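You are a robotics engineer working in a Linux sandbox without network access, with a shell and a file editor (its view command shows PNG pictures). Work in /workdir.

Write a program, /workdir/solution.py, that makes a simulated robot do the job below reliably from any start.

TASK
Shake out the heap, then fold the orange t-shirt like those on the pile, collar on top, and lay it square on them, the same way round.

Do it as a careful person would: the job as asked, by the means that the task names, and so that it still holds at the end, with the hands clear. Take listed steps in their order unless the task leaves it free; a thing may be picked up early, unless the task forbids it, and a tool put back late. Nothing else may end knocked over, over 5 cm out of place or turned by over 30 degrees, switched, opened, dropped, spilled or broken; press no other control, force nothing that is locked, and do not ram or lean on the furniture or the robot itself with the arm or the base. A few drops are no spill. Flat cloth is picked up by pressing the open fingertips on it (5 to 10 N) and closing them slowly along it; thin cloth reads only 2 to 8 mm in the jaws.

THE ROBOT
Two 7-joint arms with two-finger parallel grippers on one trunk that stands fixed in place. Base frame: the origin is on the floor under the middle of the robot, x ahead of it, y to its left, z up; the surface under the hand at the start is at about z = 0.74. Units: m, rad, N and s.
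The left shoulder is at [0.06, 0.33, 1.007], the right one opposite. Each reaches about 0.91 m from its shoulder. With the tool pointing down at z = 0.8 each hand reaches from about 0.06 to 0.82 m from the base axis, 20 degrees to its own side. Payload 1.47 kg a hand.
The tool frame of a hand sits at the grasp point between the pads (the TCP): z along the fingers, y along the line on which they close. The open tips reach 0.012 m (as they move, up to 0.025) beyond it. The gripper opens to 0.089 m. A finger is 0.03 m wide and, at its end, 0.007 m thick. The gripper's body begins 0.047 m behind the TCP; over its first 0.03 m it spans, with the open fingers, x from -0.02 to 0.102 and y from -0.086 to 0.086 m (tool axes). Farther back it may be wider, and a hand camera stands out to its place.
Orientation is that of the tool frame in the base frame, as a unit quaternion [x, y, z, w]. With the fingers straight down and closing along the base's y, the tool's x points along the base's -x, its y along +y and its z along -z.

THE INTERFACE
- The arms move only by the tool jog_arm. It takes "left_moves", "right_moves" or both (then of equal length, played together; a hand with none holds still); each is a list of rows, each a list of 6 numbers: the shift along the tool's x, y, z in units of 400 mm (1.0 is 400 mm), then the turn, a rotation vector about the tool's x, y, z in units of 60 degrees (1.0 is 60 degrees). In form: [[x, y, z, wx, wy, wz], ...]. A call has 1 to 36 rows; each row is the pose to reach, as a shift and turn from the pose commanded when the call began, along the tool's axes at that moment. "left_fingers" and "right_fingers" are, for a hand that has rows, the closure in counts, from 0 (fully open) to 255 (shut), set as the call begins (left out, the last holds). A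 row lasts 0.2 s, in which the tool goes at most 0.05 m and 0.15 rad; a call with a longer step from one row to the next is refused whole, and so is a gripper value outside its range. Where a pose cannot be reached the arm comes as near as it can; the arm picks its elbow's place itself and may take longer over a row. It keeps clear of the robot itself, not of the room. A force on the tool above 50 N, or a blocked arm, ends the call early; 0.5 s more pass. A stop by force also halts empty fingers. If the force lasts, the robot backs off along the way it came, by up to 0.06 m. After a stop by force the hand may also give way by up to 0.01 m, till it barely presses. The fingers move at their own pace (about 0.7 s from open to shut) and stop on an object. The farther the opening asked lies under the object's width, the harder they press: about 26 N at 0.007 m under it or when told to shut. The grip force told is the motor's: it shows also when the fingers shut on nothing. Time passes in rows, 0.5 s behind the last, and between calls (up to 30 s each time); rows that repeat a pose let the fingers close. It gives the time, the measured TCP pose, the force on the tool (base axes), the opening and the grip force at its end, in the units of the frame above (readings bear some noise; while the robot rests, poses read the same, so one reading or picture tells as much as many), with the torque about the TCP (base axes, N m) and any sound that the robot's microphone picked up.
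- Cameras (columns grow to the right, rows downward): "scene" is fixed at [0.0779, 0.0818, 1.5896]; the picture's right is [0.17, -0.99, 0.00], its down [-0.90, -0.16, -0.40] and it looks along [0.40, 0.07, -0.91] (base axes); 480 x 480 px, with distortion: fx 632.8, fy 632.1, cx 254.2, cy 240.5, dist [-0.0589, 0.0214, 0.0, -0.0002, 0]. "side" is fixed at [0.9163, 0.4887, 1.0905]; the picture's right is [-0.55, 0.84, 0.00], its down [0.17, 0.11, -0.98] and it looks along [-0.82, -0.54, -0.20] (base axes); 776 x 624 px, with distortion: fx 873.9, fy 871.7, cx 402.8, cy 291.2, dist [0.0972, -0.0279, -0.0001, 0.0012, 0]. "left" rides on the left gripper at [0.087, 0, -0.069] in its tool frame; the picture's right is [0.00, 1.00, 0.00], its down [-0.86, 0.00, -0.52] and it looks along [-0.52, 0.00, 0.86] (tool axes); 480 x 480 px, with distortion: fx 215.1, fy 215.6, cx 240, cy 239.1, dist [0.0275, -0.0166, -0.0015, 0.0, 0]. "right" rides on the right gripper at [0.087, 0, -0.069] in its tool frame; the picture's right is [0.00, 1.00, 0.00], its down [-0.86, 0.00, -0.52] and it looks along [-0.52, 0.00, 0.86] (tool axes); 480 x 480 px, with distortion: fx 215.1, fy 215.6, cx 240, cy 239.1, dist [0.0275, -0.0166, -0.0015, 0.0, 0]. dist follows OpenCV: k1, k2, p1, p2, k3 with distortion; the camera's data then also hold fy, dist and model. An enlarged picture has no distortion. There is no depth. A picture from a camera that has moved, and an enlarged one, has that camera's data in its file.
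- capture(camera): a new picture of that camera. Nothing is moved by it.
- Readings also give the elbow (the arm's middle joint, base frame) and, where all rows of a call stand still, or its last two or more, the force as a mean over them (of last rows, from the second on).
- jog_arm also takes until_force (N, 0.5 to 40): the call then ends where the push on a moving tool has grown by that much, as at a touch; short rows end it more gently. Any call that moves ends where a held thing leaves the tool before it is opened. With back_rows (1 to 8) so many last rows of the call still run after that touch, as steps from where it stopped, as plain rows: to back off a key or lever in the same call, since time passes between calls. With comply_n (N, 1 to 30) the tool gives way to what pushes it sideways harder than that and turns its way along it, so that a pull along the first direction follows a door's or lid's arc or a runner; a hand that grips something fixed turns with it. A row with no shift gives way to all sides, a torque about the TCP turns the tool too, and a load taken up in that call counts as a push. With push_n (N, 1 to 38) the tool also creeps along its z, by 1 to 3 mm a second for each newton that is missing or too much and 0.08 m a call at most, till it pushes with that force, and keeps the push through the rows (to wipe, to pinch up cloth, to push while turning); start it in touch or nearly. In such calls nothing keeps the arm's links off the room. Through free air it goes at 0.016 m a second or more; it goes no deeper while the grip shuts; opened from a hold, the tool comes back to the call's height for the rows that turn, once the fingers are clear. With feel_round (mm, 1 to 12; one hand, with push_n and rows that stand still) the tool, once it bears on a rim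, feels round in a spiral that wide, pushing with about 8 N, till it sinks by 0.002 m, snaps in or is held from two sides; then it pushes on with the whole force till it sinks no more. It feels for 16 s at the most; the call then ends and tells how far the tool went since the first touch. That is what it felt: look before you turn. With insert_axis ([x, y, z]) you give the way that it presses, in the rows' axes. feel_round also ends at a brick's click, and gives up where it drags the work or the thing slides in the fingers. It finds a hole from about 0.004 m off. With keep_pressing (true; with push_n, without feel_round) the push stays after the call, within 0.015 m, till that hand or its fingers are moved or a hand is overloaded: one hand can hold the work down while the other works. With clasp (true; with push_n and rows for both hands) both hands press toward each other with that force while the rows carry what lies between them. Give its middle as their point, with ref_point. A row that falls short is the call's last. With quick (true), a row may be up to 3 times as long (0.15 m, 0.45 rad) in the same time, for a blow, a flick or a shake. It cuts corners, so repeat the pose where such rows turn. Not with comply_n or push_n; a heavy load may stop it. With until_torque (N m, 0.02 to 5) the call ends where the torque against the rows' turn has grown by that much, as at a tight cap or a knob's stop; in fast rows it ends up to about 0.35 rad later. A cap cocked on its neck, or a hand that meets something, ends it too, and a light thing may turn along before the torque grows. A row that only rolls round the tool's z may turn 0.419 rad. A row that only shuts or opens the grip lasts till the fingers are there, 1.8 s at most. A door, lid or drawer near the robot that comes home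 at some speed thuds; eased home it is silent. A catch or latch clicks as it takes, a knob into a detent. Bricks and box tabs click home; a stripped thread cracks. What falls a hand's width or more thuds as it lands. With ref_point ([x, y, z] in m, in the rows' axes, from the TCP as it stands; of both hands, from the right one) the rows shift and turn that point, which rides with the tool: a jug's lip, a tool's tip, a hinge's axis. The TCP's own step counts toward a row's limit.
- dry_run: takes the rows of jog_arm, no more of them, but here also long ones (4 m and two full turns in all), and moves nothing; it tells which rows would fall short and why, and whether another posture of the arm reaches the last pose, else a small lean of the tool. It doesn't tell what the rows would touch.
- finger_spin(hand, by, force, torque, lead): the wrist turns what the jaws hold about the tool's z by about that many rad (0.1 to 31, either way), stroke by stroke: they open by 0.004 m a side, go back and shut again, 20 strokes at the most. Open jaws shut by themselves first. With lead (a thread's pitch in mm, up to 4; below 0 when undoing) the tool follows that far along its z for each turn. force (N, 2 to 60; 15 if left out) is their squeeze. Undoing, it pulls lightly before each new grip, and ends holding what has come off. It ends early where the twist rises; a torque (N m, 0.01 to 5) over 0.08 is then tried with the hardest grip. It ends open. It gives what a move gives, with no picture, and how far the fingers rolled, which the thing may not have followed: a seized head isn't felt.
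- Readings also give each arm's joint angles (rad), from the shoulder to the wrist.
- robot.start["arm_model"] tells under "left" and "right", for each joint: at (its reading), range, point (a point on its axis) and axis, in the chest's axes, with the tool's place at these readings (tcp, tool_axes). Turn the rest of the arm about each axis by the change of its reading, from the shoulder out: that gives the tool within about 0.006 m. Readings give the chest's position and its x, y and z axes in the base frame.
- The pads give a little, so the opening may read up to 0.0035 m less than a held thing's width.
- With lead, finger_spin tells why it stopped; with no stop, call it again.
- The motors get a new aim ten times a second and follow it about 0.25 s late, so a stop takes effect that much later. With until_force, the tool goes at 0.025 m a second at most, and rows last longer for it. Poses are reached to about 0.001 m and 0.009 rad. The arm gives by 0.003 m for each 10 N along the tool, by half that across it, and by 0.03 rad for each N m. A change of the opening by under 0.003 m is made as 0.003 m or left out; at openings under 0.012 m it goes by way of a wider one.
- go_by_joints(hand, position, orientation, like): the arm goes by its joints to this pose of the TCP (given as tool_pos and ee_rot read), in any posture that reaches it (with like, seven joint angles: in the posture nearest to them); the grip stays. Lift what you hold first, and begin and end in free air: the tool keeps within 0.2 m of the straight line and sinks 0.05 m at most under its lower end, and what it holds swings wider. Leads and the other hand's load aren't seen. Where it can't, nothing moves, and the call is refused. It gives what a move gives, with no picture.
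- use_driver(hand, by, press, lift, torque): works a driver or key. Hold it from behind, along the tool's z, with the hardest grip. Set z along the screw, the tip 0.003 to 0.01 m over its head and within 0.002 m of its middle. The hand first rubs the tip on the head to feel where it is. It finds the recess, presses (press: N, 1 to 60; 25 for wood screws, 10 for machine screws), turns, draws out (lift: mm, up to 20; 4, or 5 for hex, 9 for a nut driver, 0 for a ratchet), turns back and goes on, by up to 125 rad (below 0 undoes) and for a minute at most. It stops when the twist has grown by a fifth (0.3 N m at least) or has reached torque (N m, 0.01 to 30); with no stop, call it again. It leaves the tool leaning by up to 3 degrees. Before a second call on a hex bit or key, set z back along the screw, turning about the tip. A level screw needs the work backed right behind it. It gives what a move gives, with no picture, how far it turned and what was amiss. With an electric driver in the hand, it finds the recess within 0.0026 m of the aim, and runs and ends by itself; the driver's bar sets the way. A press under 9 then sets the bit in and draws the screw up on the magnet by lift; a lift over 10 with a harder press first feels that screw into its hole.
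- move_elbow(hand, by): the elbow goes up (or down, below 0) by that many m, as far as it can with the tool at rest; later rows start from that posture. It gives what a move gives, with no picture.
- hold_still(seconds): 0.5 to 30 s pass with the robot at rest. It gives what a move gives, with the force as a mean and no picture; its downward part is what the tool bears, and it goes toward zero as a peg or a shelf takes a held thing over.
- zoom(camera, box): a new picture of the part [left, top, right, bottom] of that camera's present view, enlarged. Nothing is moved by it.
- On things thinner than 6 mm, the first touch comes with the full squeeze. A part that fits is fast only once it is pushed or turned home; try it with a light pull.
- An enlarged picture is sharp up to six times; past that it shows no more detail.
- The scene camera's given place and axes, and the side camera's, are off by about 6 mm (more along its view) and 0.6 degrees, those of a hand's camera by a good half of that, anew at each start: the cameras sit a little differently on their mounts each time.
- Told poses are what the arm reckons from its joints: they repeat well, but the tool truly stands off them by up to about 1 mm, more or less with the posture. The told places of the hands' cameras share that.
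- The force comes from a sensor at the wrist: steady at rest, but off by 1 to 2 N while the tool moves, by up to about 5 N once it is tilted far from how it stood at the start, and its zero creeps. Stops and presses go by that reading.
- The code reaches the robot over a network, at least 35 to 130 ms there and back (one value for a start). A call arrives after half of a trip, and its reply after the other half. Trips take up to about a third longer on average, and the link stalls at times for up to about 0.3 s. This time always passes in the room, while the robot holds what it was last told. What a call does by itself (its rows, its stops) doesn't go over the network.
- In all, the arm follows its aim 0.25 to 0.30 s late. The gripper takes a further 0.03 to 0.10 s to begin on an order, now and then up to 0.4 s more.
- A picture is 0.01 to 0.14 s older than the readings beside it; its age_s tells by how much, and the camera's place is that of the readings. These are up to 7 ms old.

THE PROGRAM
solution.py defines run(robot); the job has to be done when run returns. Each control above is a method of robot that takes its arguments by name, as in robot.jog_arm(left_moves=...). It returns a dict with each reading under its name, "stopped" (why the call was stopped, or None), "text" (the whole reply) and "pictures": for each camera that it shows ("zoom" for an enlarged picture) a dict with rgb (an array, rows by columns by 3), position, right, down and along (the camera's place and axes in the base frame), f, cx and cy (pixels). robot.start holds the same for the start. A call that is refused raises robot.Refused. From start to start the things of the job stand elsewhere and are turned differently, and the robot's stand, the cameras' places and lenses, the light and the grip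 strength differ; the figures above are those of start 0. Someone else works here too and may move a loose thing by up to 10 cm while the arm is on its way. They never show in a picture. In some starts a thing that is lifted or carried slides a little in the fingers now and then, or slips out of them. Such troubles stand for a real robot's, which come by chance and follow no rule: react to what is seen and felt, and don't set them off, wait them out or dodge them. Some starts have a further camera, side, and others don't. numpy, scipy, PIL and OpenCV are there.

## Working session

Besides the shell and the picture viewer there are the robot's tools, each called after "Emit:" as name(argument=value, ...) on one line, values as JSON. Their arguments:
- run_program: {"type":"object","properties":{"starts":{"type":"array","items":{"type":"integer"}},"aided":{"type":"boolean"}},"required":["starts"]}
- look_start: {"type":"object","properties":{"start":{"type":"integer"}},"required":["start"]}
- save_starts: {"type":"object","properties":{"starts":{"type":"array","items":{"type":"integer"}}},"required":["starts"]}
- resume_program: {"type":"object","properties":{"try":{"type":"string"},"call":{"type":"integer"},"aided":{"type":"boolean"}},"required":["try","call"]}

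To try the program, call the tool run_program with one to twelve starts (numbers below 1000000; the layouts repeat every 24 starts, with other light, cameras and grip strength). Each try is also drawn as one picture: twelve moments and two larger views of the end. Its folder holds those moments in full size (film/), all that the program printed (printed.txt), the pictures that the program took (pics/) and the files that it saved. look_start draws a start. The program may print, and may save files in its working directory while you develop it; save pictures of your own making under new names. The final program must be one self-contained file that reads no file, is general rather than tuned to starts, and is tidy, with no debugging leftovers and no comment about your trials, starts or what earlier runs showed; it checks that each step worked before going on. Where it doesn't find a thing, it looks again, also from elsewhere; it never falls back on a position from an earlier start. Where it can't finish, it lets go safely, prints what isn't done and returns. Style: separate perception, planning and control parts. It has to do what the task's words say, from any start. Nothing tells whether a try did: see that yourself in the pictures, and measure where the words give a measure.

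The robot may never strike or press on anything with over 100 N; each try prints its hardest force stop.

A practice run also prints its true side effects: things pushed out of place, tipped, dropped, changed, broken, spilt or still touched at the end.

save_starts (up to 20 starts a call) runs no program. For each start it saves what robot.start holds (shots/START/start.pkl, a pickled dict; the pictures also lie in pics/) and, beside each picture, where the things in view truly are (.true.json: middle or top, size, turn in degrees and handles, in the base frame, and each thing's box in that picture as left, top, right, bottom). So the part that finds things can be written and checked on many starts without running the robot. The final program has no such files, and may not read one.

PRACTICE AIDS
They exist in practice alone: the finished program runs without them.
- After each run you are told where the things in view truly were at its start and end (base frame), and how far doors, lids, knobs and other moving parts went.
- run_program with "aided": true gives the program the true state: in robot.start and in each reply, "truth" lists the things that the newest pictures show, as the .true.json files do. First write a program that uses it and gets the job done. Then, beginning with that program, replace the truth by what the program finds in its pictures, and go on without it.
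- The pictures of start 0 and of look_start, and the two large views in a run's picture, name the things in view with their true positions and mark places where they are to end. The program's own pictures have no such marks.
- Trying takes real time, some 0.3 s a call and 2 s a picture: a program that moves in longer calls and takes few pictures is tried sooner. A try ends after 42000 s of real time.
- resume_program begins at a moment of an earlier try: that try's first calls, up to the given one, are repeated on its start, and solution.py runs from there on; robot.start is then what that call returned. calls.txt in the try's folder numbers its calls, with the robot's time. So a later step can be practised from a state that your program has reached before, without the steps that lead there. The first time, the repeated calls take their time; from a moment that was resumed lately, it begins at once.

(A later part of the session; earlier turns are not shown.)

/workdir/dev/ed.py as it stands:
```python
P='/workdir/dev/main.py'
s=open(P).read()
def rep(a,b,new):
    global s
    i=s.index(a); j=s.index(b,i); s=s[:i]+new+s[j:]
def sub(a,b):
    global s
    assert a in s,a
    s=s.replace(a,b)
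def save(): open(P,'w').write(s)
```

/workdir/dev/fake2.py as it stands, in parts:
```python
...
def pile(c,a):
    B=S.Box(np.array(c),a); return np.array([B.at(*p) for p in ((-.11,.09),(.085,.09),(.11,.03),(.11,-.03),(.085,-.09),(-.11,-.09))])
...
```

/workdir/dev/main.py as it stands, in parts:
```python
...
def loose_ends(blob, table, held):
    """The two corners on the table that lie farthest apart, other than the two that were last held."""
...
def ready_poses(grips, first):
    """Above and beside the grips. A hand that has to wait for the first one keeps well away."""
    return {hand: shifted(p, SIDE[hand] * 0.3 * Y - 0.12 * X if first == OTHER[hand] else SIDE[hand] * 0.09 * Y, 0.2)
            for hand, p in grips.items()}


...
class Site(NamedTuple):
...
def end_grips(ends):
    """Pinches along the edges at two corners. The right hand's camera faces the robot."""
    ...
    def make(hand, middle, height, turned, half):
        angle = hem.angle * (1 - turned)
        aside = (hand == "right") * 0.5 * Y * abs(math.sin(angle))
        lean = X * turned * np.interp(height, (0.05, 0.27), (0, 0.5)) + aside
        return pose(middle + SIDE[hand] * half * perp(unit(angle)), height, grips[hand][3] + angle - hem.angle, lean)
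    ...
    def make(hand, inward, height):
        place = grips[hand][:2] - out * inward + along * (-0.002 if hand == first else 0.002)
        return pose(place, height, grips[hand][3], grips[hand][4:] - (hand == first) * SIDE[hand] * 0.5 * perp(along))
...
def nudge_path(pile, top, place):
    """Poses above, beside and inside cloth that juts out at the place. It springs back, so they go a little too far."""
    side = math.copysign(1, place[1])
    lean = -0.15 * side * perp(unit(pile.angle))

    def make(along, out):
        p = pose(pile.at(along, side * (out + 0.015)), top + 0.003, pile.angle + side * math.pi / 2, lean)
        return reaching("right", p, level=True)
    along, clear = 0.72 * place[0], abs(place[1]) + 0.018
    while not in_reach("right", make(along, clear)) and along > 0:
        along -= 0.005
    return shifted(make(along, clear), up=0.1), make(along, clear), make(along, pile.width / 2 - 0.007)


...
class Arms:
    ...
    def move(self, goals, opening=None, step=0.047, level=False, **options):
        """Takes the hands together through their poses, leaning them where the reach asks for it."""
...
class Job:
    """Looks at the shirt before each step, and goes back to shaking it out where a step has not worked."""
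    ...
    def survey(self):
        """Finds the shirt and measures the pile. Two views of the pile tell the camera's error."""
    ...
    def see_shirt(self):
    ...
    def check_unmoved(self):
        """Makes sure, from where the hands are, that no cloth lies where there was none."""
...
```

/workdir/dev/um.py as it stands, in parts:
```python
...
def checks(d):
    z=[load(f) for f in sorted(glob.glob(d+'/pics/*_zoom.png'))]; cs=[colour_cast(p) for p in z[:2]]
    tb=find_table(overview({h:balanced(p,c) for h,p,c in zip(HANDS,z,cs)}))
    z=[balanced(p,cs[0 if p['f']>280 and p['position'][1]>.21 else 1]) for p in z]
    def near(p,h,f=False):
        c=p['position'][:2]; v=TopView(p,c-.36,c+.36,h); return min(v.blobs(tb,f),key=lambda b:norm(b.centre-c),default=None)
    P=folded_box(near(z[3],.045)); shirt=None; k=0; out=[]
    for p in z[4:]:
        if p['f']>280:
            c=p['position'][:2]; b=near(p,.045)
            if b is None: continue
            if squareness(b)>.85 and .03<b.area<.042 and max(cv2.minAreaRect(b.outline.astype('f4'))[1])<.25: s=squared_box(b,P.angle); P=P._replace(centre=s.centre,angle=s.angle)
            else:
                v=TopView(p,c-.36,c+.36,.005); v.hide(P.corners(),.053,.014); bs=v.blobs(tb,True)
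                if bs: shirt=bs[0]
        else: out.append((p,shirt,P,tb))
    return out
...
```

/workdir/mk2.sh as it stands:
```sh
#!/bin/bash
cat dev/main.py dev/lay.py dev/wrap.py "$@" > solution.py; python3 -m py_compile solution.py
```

View /workdir/view/m.png

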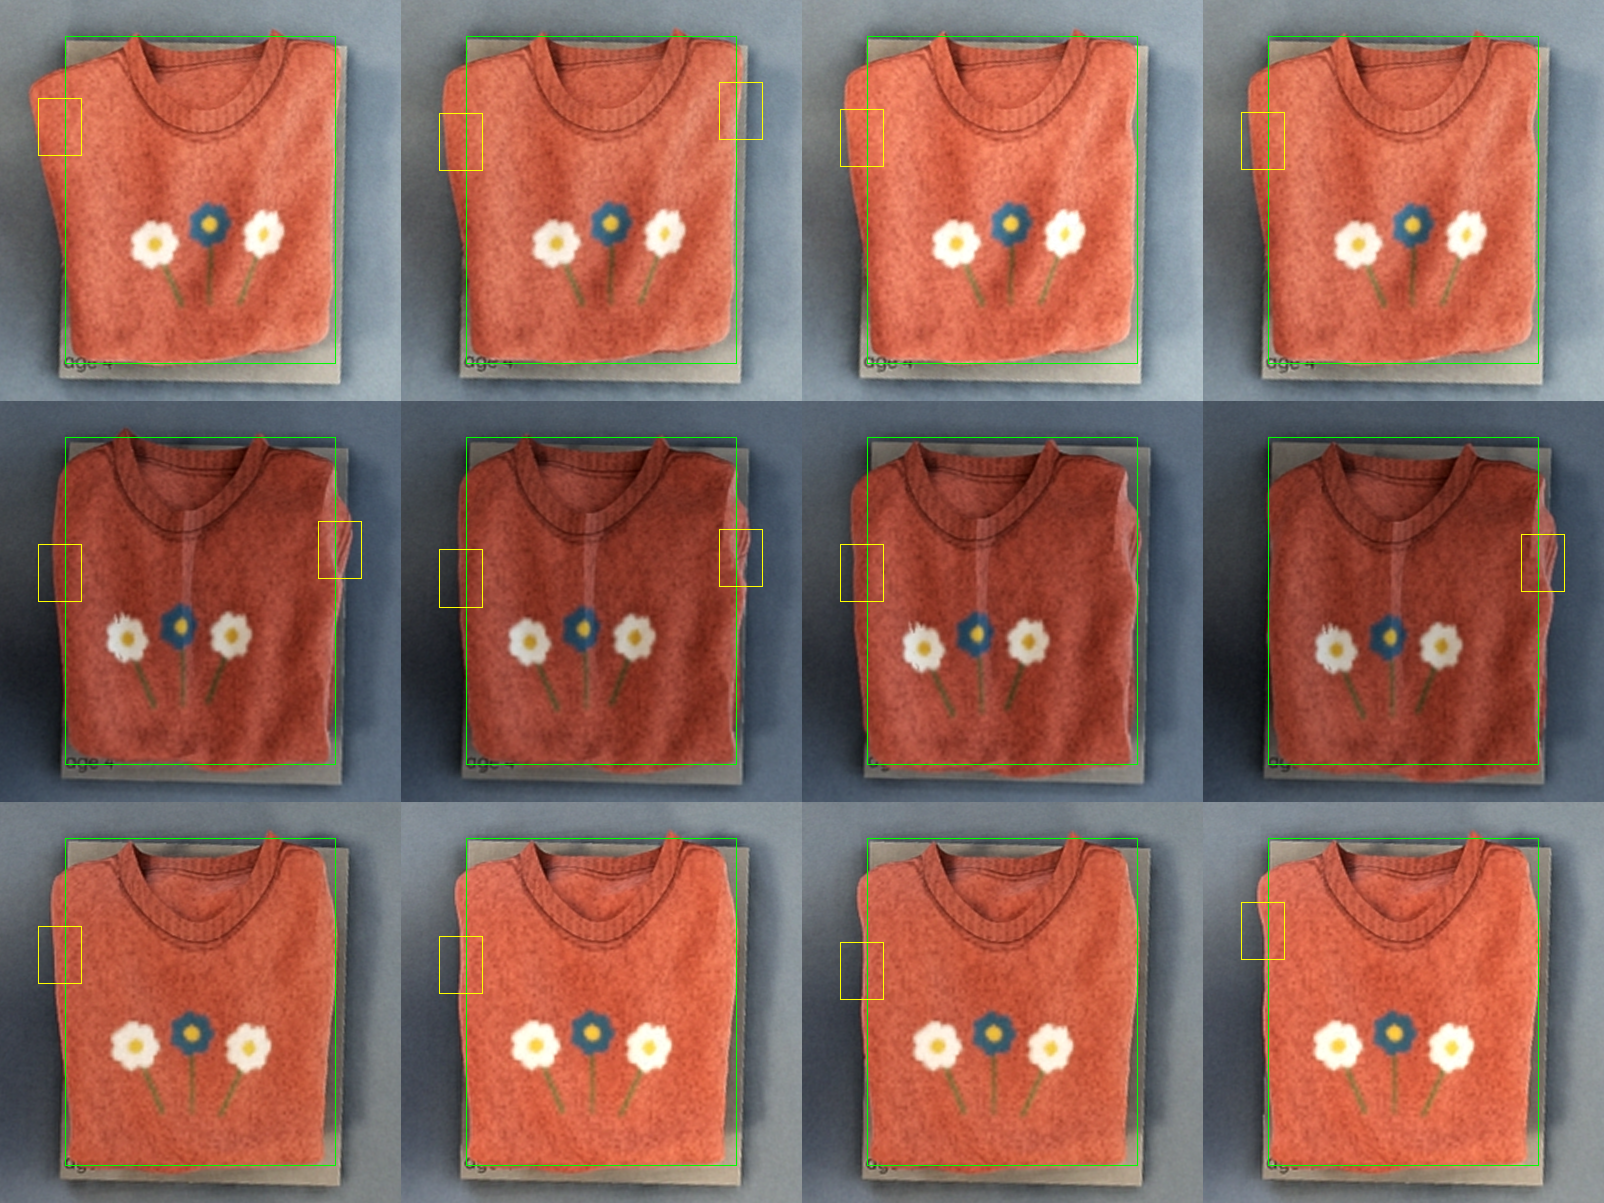

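```bash
cd /workdir/dev; python3 - <<'E'
from ed import *
sub('''    """Poses above, beside and inside cloth that juts out at the place. It springs back, so they go a little too far."""
    side = math.copysign(1, place[1])
''','''    """Poses above, beside and inside cloth that juts out at the place. It springs back, so they go a little too far."""
    side, jut = math.copysign(1, place[1]), abs(place[1]) - pile.width / 2
''')
sub('make(along, pile.width / 2 - 0.007)','make(along, pile.width / 2 - 0.005 - 0.35 * jut)')
save()
E
cd ..; sed -i 's/find_table(overview({h:balanced(p,c) for h,p,c in zip(HANDS,z,cs)}))/find_table([balanced(p,c) for p,c in zip(z,cs)])/' dev/um.py
./mk2.sh; python3 dev/fake2.py 0 1 5 19 20 21 2>&1 | cut -c1-200
cat > dev/xs.py <<'E'


def run(robot):
    job = Job(robot)
    try:
        job.survey()
        blob = job.see_shirt()
        grips = end_grips(loose_ends(blob, job.table, []))
        job.arms.move(ready_poses(grips, None))
        job.check_unmoved()
    except Trouble as why:
        print("TROUBLE", why)
        return
    import json
    json.dump(dict(table=list(job.table), pile=[*job.pile.centre, *job.pile[1:]], top=job.top, stray=job.stray, area=blob.area,
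                   printed=job.print_area, err=list(job.arms.camera_error), grips=[list(g[:4]) for g in grips.values()]), open("out.json", "w"), default=float)
E
cp dev/main.py dev/main_042.py; cat dev/main.py dev/xs.py > solution.py; python3 -m py_compile solution.py
```

```text
0 276 ok ['UNDONE []']
1 191 ok ['UNDONE []']
5 173 ok ['UNDONE []']
19 197 ok ['UNDONE []']
20 276 ok ['UNDONE []']
21 239 ok ['UNDONE []']
```

Emit:
run_program(starts=[168003,300001,300002,300003,300004,300006,300007,300008,300010,300011,300013,300014], aided=true)

```text
start 168003: the program ran to its end; ended at 35 s after 17 calls; force stops 0; side effects: none; picture: runs/042_start168003/film.png
truly, at the start (base frame, m): orange t-shirt middle [0.5, -0.076, 0.772], its own corners (two of the hem, then the upper outer ends) [[0.508, -0.154, 0.741], [0.496, -0.082, 0.741], [0.596, -0.022, 0.741], [0.425, -0.134, 0.741]], the middle of its top edge [0.518, 0.009, 0.745], 20% lying open; folded orange t-shirt middle [0.505, -0.523, 0.783], turned -102.0 degrees; folded orange t-shirt middle [0.501, -0.525, 0.762], turned -104.0 degrees; pile board middle [0.499, -0.524, 0.746], turned -103.0 degrees
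truly, at the end (base frame, m): orange t-shirt middle [0.5, -0.076, 0.772], its own corners (two of the hem, then the upper outer ends) [[0.508, -0.154, 0.741], [0.496, -0.082, 0.741], [0.596, -0.022, 0.741], [0.425, -0.134, 0.741]], the middle of its top edge [0.518, 0.009, 0.745], 20% lying open; folded orange t-shirt middle [0.505, -0.523, 0.783], turned -102.0 degrees; folded orange t-shirt middle [0.501, -0.525, 0.762], turned -104.0 degrees; pile board middle [0.499, -0.524, 0.746], turned -103.0 degrees

start 300001: the program ran to its end; ended at 30 s after 15 calls; force stops 0; side effects: none; picture: runs/042_start300001/film.png
truly, at the start (base frame, m): orange t-shirt middle [0.583, -0.126, 0.772], its own corners (two of the hem, then the upper outer ends) [[0.59, -0.205, 0.741], [0.579, -0.133, 0.741], [0.68, -0.074, 0.741], [0.507, -0.184, 0.741]], the middle of its top edge [0.603, -0.042, 0.745], 20% lying open
truly, at the end (base frame, m): orange t-shirt middle [0.583, -0.126, 0.772], its own corners (two of the hem, then the upper outer ends) [[0.59, -0.205, 0.741], [0.579, -0.133, 0.741], [0.68, -0.074, 0.741], [0.507, -0.184, 0.741]], the middle of its top edge [0.603, -0.042, 0.745], 20% lying open; folded orange t-shirt middle [0.701, -0.485, 0.783], turned -84.0 degrees; folded orange t-shirt middle [0.699, -0.488, 0.762], turned -85.0 degrees; pile board middle [0.696, -0.488, 0.746], turned -84.0 degrees

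start 300002: the program ran to its end; ended at 32 s after 16 calls; force stops 0; side effects: none; picture: runs/042_start300002/film.png
truly, at the start (base frame, m): orange t-shirt middle [0.481, -0.057, 0.772], its own corners (two of the hem, then the upper outer ends) [[0.48, -0.137, 0.741], [0.477, -0.064, 0.741], [0.583, -0.015, 0.741], [0.4, -0.107, 0.741]], the middle of its top edge [0.509, 0.025, 0.745], 21% lying open; folded orange t-shirt middle [0.553, -0.487, 0.783], turned -119.0 degrees; folded orange t-shirt middle [0.549, -0.488, 0.762], turned -120.0 degrees; pile board middle [0.547, -0.486, 0.746], turned -120.0 degrees
truly, at the end (base frame, m): orange t-shirt middle [0.481, -0.057, 0.772], its own corners (two of the hem, then the upper outer ends) [[0.48, -0.137, 0.741], [0.477, -0.064, 0.741], [0.583, -0.015, 0.741], [0.4, -0.107, 0.741]], the middle of its top edge [0.509, 0.025, 0.745], 21% lying open; folded orange t-shirt middle [0.553, -0.487, 0.783], turned -119.0 degrees; folded orange t-shirt middle [0.549, -0.488, 0.762], turned -120.0 degrees; pile board middle [0.547, -0.486, 0.746], turned -120.0 degrees

start 300003: the program ran to its end; ended at 33 s after 16 calls; force stops 0; side effects: none; picture: runs/042_start300003/film.png
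truly, at the start (base frame, m): orange t-shirt middle [0.5, -0.076, 0.772], its own corners (two of the hem, then the upper outer ends) [[0.508, -0.154, 0.741], [0.496, -0.082, 0.741], [0.596, -0.022, 0.741], [0.425, -0.134, 0.741]], the middle of its top edge [0.518, 0.009, 0.745], 20% lying open
truly, at the end (base frame, m): orange t-shirt middle [0.5, -0.076, 0.772], its own corners (two of the hem, then the upper outer ends) [[0.508, -0.154, 0.741], [0.496, -0.082, 0.741], [0.596, -0.022, 0.741], [0.425, -0.134, 0.741]], the middle of its top edge [0.518, 0.009, 0.745], 20% lying open; folded orange t-shirt middle [0.505, -0.523, 0.783], turned -102.0 degrees; folded orange t-shirt middle [0.501, -0.525, 0.762], turned -104.0 degrees; pile board middle [0.499, -0.524, 0.746], turned -103.0 degrees

start 300004: the program ran to its end; ended at 38 s after 17 calls; force stops 0; side effects: none; picture: runs/042_start300004/film.png
truly, at the start (base frame, m): orange t-shirt middle [0.378, -0.086, 0.772], its own corners (two of the hem, then the upper outer ends) [[0.394, -0.164, 0.741], [0.376, -0.094, 0.741], [0.469, -0.023, 0.741], [0.31, -0.152, 0.741]], the middle of its top edge [0.388, 0.0, 0.745], 20% lying open; folded orange t-shirt middle [0.415, -0.535, 0.783], turned -74.0 degrees; folded orange t-shirt middle [0.413, -0.539, 0.762], turned -76.0 degrees; pile board middle [0.41, -0.539, 0.746], turned -75.0 degrees
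truly, at the end (base frame, m): orange t-shirt middle [0.378, -0.086, 0.772], its own corners (two of the hem, then the upper outer ends) [[0.394, -0.164, 0.741], [0.376, -0.094, 0.741], [0.469, -0.023, 0.741], [0.31, -0.152, 0.741]], the middle of its top edge [0.388, 0.0, 0.745], 20% lying open; folded orange t-shirt middle [0.415, -0.535, 0.783], turned -74.0 degrees; folded orange t-shirt middle [0.413, -0.539, 0.762], turned -76.0 degrees; pile board middle [0.41, -0.539, 0.746], turned -75.0 degrees

start 300006: the program ran to its end; ended at 35 s after 16 calls; force stops 0; side effects: none; picture: runs/042_start300006/film.png
truly, at the start (base frame, m): orange t-shirt middle [0.545, -0.043, 0.772], its own corners (two of the hem, then the upper outer ends) [[0.521, -0.118, 0.741], [0.54, -0.048, 0.741], [0.655, -0.033, 0.741], [0.454, -0.066, 0.741]], the middle of its top edge [0.597, 0.027, 0.745], 20% lying open; folded orange t-shirt middle [0.578, -0.485, 0.783], turned -92.0 degrees
truly, at the end (base frame, m): orange t-shirt middle [0.545, -0.043, 0.772], its own corners (two of the hem, then the upper outer ends) [[0.521, -0.118, 0.741], [0.54, -0.048, 0.741], [0.655, -0.033, 0.741], [0.454, -0.066, 0.741]], the middle of its top edge [0.597, 0.027, 0.745], 20% lying open; folded orange t-shirt middle [0.578, -0.486, 0.783], turned -92.0 degrees; folded orange t-shirt middle [0.575, -0.488, 0.762], turned -94.0 degrees; pile board middle [0.572, -0.488, 0.746], turned -93.0 degrees

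start 300007: the program ran to its end; ended at 31 s after 14 calls; force stops 0; side effects: none; picture: runs/042_start300007/film.png
truly, at the start (base frame, m): orange t-shirt middle [0.434, -0.052, 0.772], its own corners (two of the hem, then the upper outer ends) [[0.406, -0.126, 0.741], [0.428, -0.056, 0.741], [0.544, -0.047, 0.741], [0.341, -0.07, 0.741]], the middle of its top edge [0.488, 0.016, 0.745], 20% lying open; folded orange t-shirt middle [0.435, -0.423, 0.783], turned -100.0 degrees; folded orange t-shirt middle [0.432, -0.425, 0.762], turned -101.0 degrees; pile board middle [0.429, -0.424, 0.746], turned -100.0 degrees
truly, at the end (base frame, m): orange t-shirt middle [0.434, -0.052, 0.772], its own corners (two of the hem, then the upper outer ends) [[0.406, -0.126, 0.741], [0.428, -0.056, 0.741], [0.544, -0.047, 0.741], [0.341, -0.07, 0.741]], the middle of its top edge [0.488, 0.016, 0.745], 20% lying open; folded orange t-shirt middle [0.435, -0.423, 0.783], turned -100.0 degrees; folded orange t-shirt middle [0.432, -0.425, 0.762], turned -101.0 degrees; pile board middle [0.429, -0.424, 0.746], turned -100.0 degrees

start 300008: the program ran to its end; ended at 38 s after 17 calls; force stops 0; side effects: none; picture: runs/042_start300008/film.png
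truly, at the start (base frame, m): orange t-shirt middle [0.517, -0.058, 0.772], its own corners (two of the hem, then the upper outer ends) [[0.515, -0.138, 0.741], [0.513, -0.065, 0.741], [0.619, -0.017, 0.741], [0.436, -0.107, 0.741]], the middle of its top edge [0.546, 0.023, 0.745], 21% lying open; folded orange t-shirt middle [0.535, -0.471, 0.783], turned -72.0 degrees; folded orange t-shirt middle [0.533, -0.475, 0.762], turned -73.0 degrees; pile board middle [0.53, -0.475, 0.746], turned -73.0 degrees
truly, at the end (base frame, m): orange t-shirt middle [0.517, -0.058, 0.772], its own corners (two of the hem, then the upper outer ends) [[0.515, -0.138, 0.741], [0.513, -0.065, 0.741], [0.619, -0.017, 0.741], [0.436, -0.107, 0.741]], the middle of its top edge [0.546, 0.023, 0.745], 21% lying open; folded orange t-shirt middle [0.535, -0.471, 0.783], turned -72.0 degrees; folded orange t-shirt middle [0.534, -0.475, 0.762], turned -73.0 degrees; pile board middle [0.53, -0.475, 0.746], turned -73.0 degrees

start 300010: the program ran to its end; ended at 35 s after 16 calls; force stops 0; side effects: none; picture: runs/042_start300010/film.png
truly, at the start (base frame, m): orange t-shirt middle [0.605, -0.088, 0.772], its own corners (two of the hem, then the upper outer ends) [[0.622, -0.165, 0.741], [0.603, -0.095, 0.741], [0.696, -0.024, 0.741], [0.537, -0.153, 0.741]], the middle of its top edge [0.615, -0.001, 0.745], 21% lying open; folded orange t-shirt middle [0.565, -0.483, 0.783], turned -73.0 degrees; folded orange t-shirt middle [0.563, -0.486, 0.762], turned -74.0 degrees
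truly, at the end (base frame, m): orange t-shirt middle [0.605, -0.088, 0.772], its own corners (two of the hem, then the upper outer ends) [[0.622, -0.165, 0.741], [0.603, -0.095, 0.741], [0.696, -0.024, 0.741], [0.537, -0.153, 0.741]], the middle of its top edge [0.615, -0.001, 0.745], 21% lying open; folded orange t-shirt middle [0.565, -0.483, 0.783], turned -73.0 degrees; folded orange t-shirt middle [0.563, -0.486, 0.762], turned -74.0 degrees; pile board middle [0.56, -0.487, 0.746], turned -73.0 degrees

start 300011: the program ran to its end; ended at 33 s after 15 calls; force stops 0; side effects: none; picture: runs/042_start300011/film.png
truly, at the start (base frame, m): orange t-shirt middle [0.598, 0.012, 0.772], its own corners (two of the hem, then the upper outer ends) [[0.6, -0.067, 0.741], [0.594, 0.005, 0.741], [0.698, 0.059, 0.741], [0.519, -0.04, 0.741]], the middle of its top edge [0.623, 0.095, 0.745], 20% lying open; folded orange t-shirt middle [0.651, -0.478, 0.783], turned -107.0 degrees; folded orange t-shirt middle [0.648, -0.48, 0.762], turned -108.0 degrees
truly, at the end (base frame, m): orange t-shirt middle [0.598, 0.012, 0.772], its own corners (two of the hem, then the upper outer ends) [[0.6, -0.067, 0.741], [0.594, 0.005, 0.741], [0.698, 0.059, 0.741], [0.519, -0.04, 0.741]], the middle of its top edge [0.623, 0.095, 0.745], 20% lying open; folded orange t-shirt middle [0.651, -0.478, 0.783], turned -107.0 degrees; folded orange t-shirt middle [0.648, -0.48, 0.762], turned -108.0 degrees; pile board middle [0.645, -0.479, 0.746], turned -107.0 degrees

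start 300013: the program ran to its end; ended at 37 s after 17 calls; force stops 0; side effects: none; picture: runs/042_start300013/film.png
truly, at the start (base frame, m): orange t-shirt middle [0.509, -0.079, 0.772], its own corners (two of the hem, then the upper outer ends) [[0.543, -0.151, 0.741], [0.508, -0.086, 0.741], [0.582, 0.004, 0.741], [0.458, -0.158, 0.741]], the middle of its top edge [0.499, 0.007, 0.745], 20% lying open; folded orange t-shirt middle [0.551, -0.483, 0.783], turned -114.0 degrees
truly, at the end (base frame, m): orange t-shirt middle [0.509, -0.079, 0.772], its own corners (two of the hem, then the upper outer ends) [[0.543, -0.151, 0.741], [0.508, -0.086, 0.741], [0.582, 0.004, 0.741], [0.458, -0.158, 0.741]], the middle of its top edge [0.499, 0.007, 0.745], 20% lying open; folded orange t-shirt middle [0.551, -0.483, 0.783], turned -114.0 degrees; folded orange t-shirt middle [0.547, -0.485, 0.762], turned -115.0 degrees; pile board middle [0.544, -0.483, 0.746], turned -114.0 degrees

start 300014: the program ran to its end; ended at 34 s after 16 calls; force stops 0; side effects: none; picture: runs/042_start300014/film.png
truly, at the start (base frame, m): orange t-shirt middle [0.463, -0.087, 0.772], its own corners (two of the hem, then the upper outer ends) [[0.448, -0.165, 0.741], [0.458, -0.093, 0.741], [0.57, -0.062, 0.741], [0.375, -0.122, 0.741]], the middle of its top edge [0.504, -0.011, 0.745], 21% lying open; folded orange t-shirt middle [0.509, -0.467, 0.783], turned -107.0 degrees; folded orange t-shirt middle [0.505, -0.469, 0.762], turned -108.0 degrees; pile board middle [0.503, -0.468, 0.746], turned -108.0 degrees
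truly, at the end (base frame, m): orange t-shirt middle [0.463, -0.087, 0.772], its own corners (two of the hem, then the upper outer ends) [[0.448, -0.165, 0.741], [0.458, -0.093, 0.741], [0.57, -0.062, 0.741], [0.375, -0.122, 0.741]], the middle of its top edge [0.504, -0.011, 0.745], 21% lying open; folded orange t-shirt middle [0.509, -0.467, 0.783], turned -107.0 degrees; folded orange t-shirt middle [0.505, -0.469, 0.762], turned -108.0 degrees; pile board middle [0.503, -0.468, 0.746], turned -108.0 degrees
```

```bash
cd /workdir && cp dev/main_042.py solution.py && cmp dev/main.py solution.py && wc solution.py && ls runs | tail -20
```

```text
 1157  7113 56008 solution.py
041_start168005
041_start168006
041_start168008
041_start168011
041_start168013
041_start168019
041_start168021
041_start168022
042_start168003
042_start300001
042_start300002
042_start300003
042_start300004
042_start300006
042_start300007
042_start300008
042_start300010
042_start300011
042_start300013
042_start300014
```

```bash
cd /workdir && for d in runs/042_*; do echo $d; cat $d/out.json | head -c 700; echo; done
```

```text
runs/042_start168003
{"table": [0.29700000000000015, 0.11600000000000099], "pile": [0.5048617653459855, -0.52262282055303, -0.2124261901572293, 0.2189649892247153, 0.17699448578193006], "top": 0.05360004796378737, "stray": 0.0, "area": 0.02939, "printed": 0.001627, "err": [-0.0052890867159207655, 0.0026400455967281466], "grips": [[0.5879135428351203, -0.02486837404896733, 0.74, -0.7262417531747833], [0.4131624623159282, -0.12798510145863032, 0.74, 3.04112559807466]]}
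runs/042_start300001
{"table": [0.4530000000000003, 0.06800000000000095], "pile": [0.7009606922434324, -0.48296057086033, 0.12053170963425464, 0.21932884820677617, 0.17787415493093447], "top": 0.05390009605359791, "stray": 0.0, "area": 0.029366, "printed": 0.001285, "err": [-0.0018653236082979974, -0.0015692552570382712], "grips": [[0.6701868855279642, -0.07290801161214244, 0.74, -0.7656638834758356], [0.49415060775126507, -0.1749915117850466, 0.74, 3.0616558257052215]]}
runs/042_start300002
{"table": [0.3480000000000002, 0.11300000000000088], "pile": [0.5514683579656408, -0.4853065066204708, -0.5082601015173154, 0.2228696899307413, 0.17986082920629742], "top": 0.05310009596017662, "stray": 0.0, "area": 0.030196999999999998, "printed": 0.00173, "err": [0.001726757158467651, -0.0013219615837197218], "grips": [[0.5749952324812224, -0.017090799030963028, 0.74, -0.8515097583201658], [0.38616913220904825, -0.09979863804038558, 0.74, 2.917465494920123]]}
runs/042_start300003
{"table": [0.29400000000000015, 0.1070000000000011], "pile": [0.5034954095453057, -0.5202631978522053, -0.21111719001688733, 0.22140132064594503, 0.17985202607005912], "top": 0.05350009606695871, "stray": 0.0, "area": 0.030177, "printed": 0.0021809999999999998, "err": [-0.0003410422436443128, -0.008384470574666375], "grips": [[0.5870023585026999, -0.022372946937804505, 0.74, -0.6893200025267587], [0.41098073407791624, -0.12742816326224457, 0.74, 3.0451188784072096]]}
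runs/042_start300004
{"table": [0.19800000000000006, 0.11600000000000099], "pile": [0.414048385126567, -0.5333337709880919, 0.289531321877432, 0.22018566151732252, 0.17715522062712225], "top": 0.05310019189158133, "stray": 0.0, "area": 0.029445, "printed": 0.002337, "err": [-0.0023123857144943805, 0.0006409802904307482], "grips": [[0.45759414614927724, -0.025605189218799788, 0.74, -0.5758080860993191], [0.2976473140539069, -0.1489484987553086, 0.74, 3.142667921992588]]}
runs/042_start300006
{"table": [0.40800000000000025, 0.11000000000000099], "pile": [0.5798075650144853, -0.4842858895277813, -0.038034412599625256, 0.21777690777792225, 0.17610341056133008], "top": 0.05350009607205408, "stray": 0.0, "area": 0.0293, "printed": 0.001846, "err": [0.0020580799659124516, -0.0038240918112547595], "grips": [[0.6486992217820576, -0.02876369768049516, 0.74, -1.1273479903751569], [0.44830544498930147, -0.05474102574893787, 0.74, 2.637099857585815]]}
runs/042_start300007
{"table": [0.20400000000000007, 0.11600000000000099], "pile": [0.43524167045183665, -0.42249335729195125, -0.13568118775326887, 0.22044998445352681, 0.17749035686115716], "top": 0.0529000479784576, "stray": 0.0, "area": 0.02958, "printed": 0.0019619999999999998, "err": [0.002051685320849317, 0.0004779622554144658], "grips": [[0.5360116253716275, -0.0441369581641507, 0.74, -1.1828963690669632], [0.3336718345630465, -0.06207169909149197, 0.74, 2.60851866345101]]}
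runs/042_start300008
{"table": [0.30600000000000016, 0.11600000000000099], "pile": [0.5349186688661072, -0.4695909960618565, 0.32516144778365774, 0.22376695972509392, 0.18072673917541338], "top": 0.05160023984985396, "stray": 5.6e-05, "area": 0.030265, "printed": 0.002315, "err": [0.004498536282269122, 0.00023104665119563772], "grips": [[0.6123222609460933, -0.01724780180328101, 0.74, -0.8053542199727497], [0.42496511478698135, -0.10143281390774612, 0.74, 2.939806852848607]]}
runs/042_start300010
{"table": [0.3510000000000002, 0.06800000000000095], "pile": [0.5641366613325356, -0.48039425437833483, 0.3072829926251548, 0.22195141520309386, 0.1799168308160331], "top": 0.05400004799184133, "stray": 0.0, "area": 0.03018, "printed": 0.002026, "err": [0.0007786457865672225, 0.00021907725596143068], "grips": [[0.6891269755169657, -0.026944883280177134, 0.74, -0.5807093779187023], [0.525245879492034, -0.14942637125101257, 0.74, 3.141592653589793]]}
runs/042_start300011
{"table": [0.40800000000000025, 0.1190000000000011], "pile": [0.6500598374695655, -0.4751572306832391, -0.2855310090703398, 0.22294114665355336, 0.17952537355047254], "top": 0.04920004799068989, "stray": 0.0, "area": 0.029764, "printed": 0.001779, "err": [0.005764854343356524, 0.0009151056466707719], "grips": [[0.6876260546679116, 0.05814608050664186, 0.74, -0.8100237262639163], [0.5045692468326167, -0.032864297568582425, 0.74, 2.9740909368123454]]}
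runs/042_start300013
{"table": [0.30300000000000016, 0.11600000000000099], "pile": [0.5481358811455743, -0.47987940344841884, -0.41186411687382396, 0.22333568401586001, 0.18042164589141582], "top": 0.05340009602198903, "stray": 0.0, "area": 0.030208, "printed": 0.001934, "err": [0.006433356901209553, -0.000920635829334715], "grips": [[0.5748450452569633, -0.00044668335346694215, 0.74, -0.36230110573514307], [0.441372864952003, -0.15669372359310424, 0.74, 3.369549521891907]]}
runs/042_start300014
{"table": [0.30300000000000016, 0.11600000000000099], "pile": [0.5084839122247593, -0.4646532757326085, -0.2818424214350834, 0.21892959499299186, 0.17798941502624893], "top": 0.053100047991841426, "stray": 0.0, "area": 0.029425999999999997, "printed": 0.002021, "err": [-0.002902687686674843, 0.0010585433365771224], "grips": [[0.560556886120132, -0.0589588325431038, 0.74, -1.0037003419056814], [0.3653915180184997, -0.11461454590881888, 0.74, 2.7720252312535774]]}
```

```bash
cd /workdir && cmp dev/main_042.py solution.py
```

```text
(no output)
```

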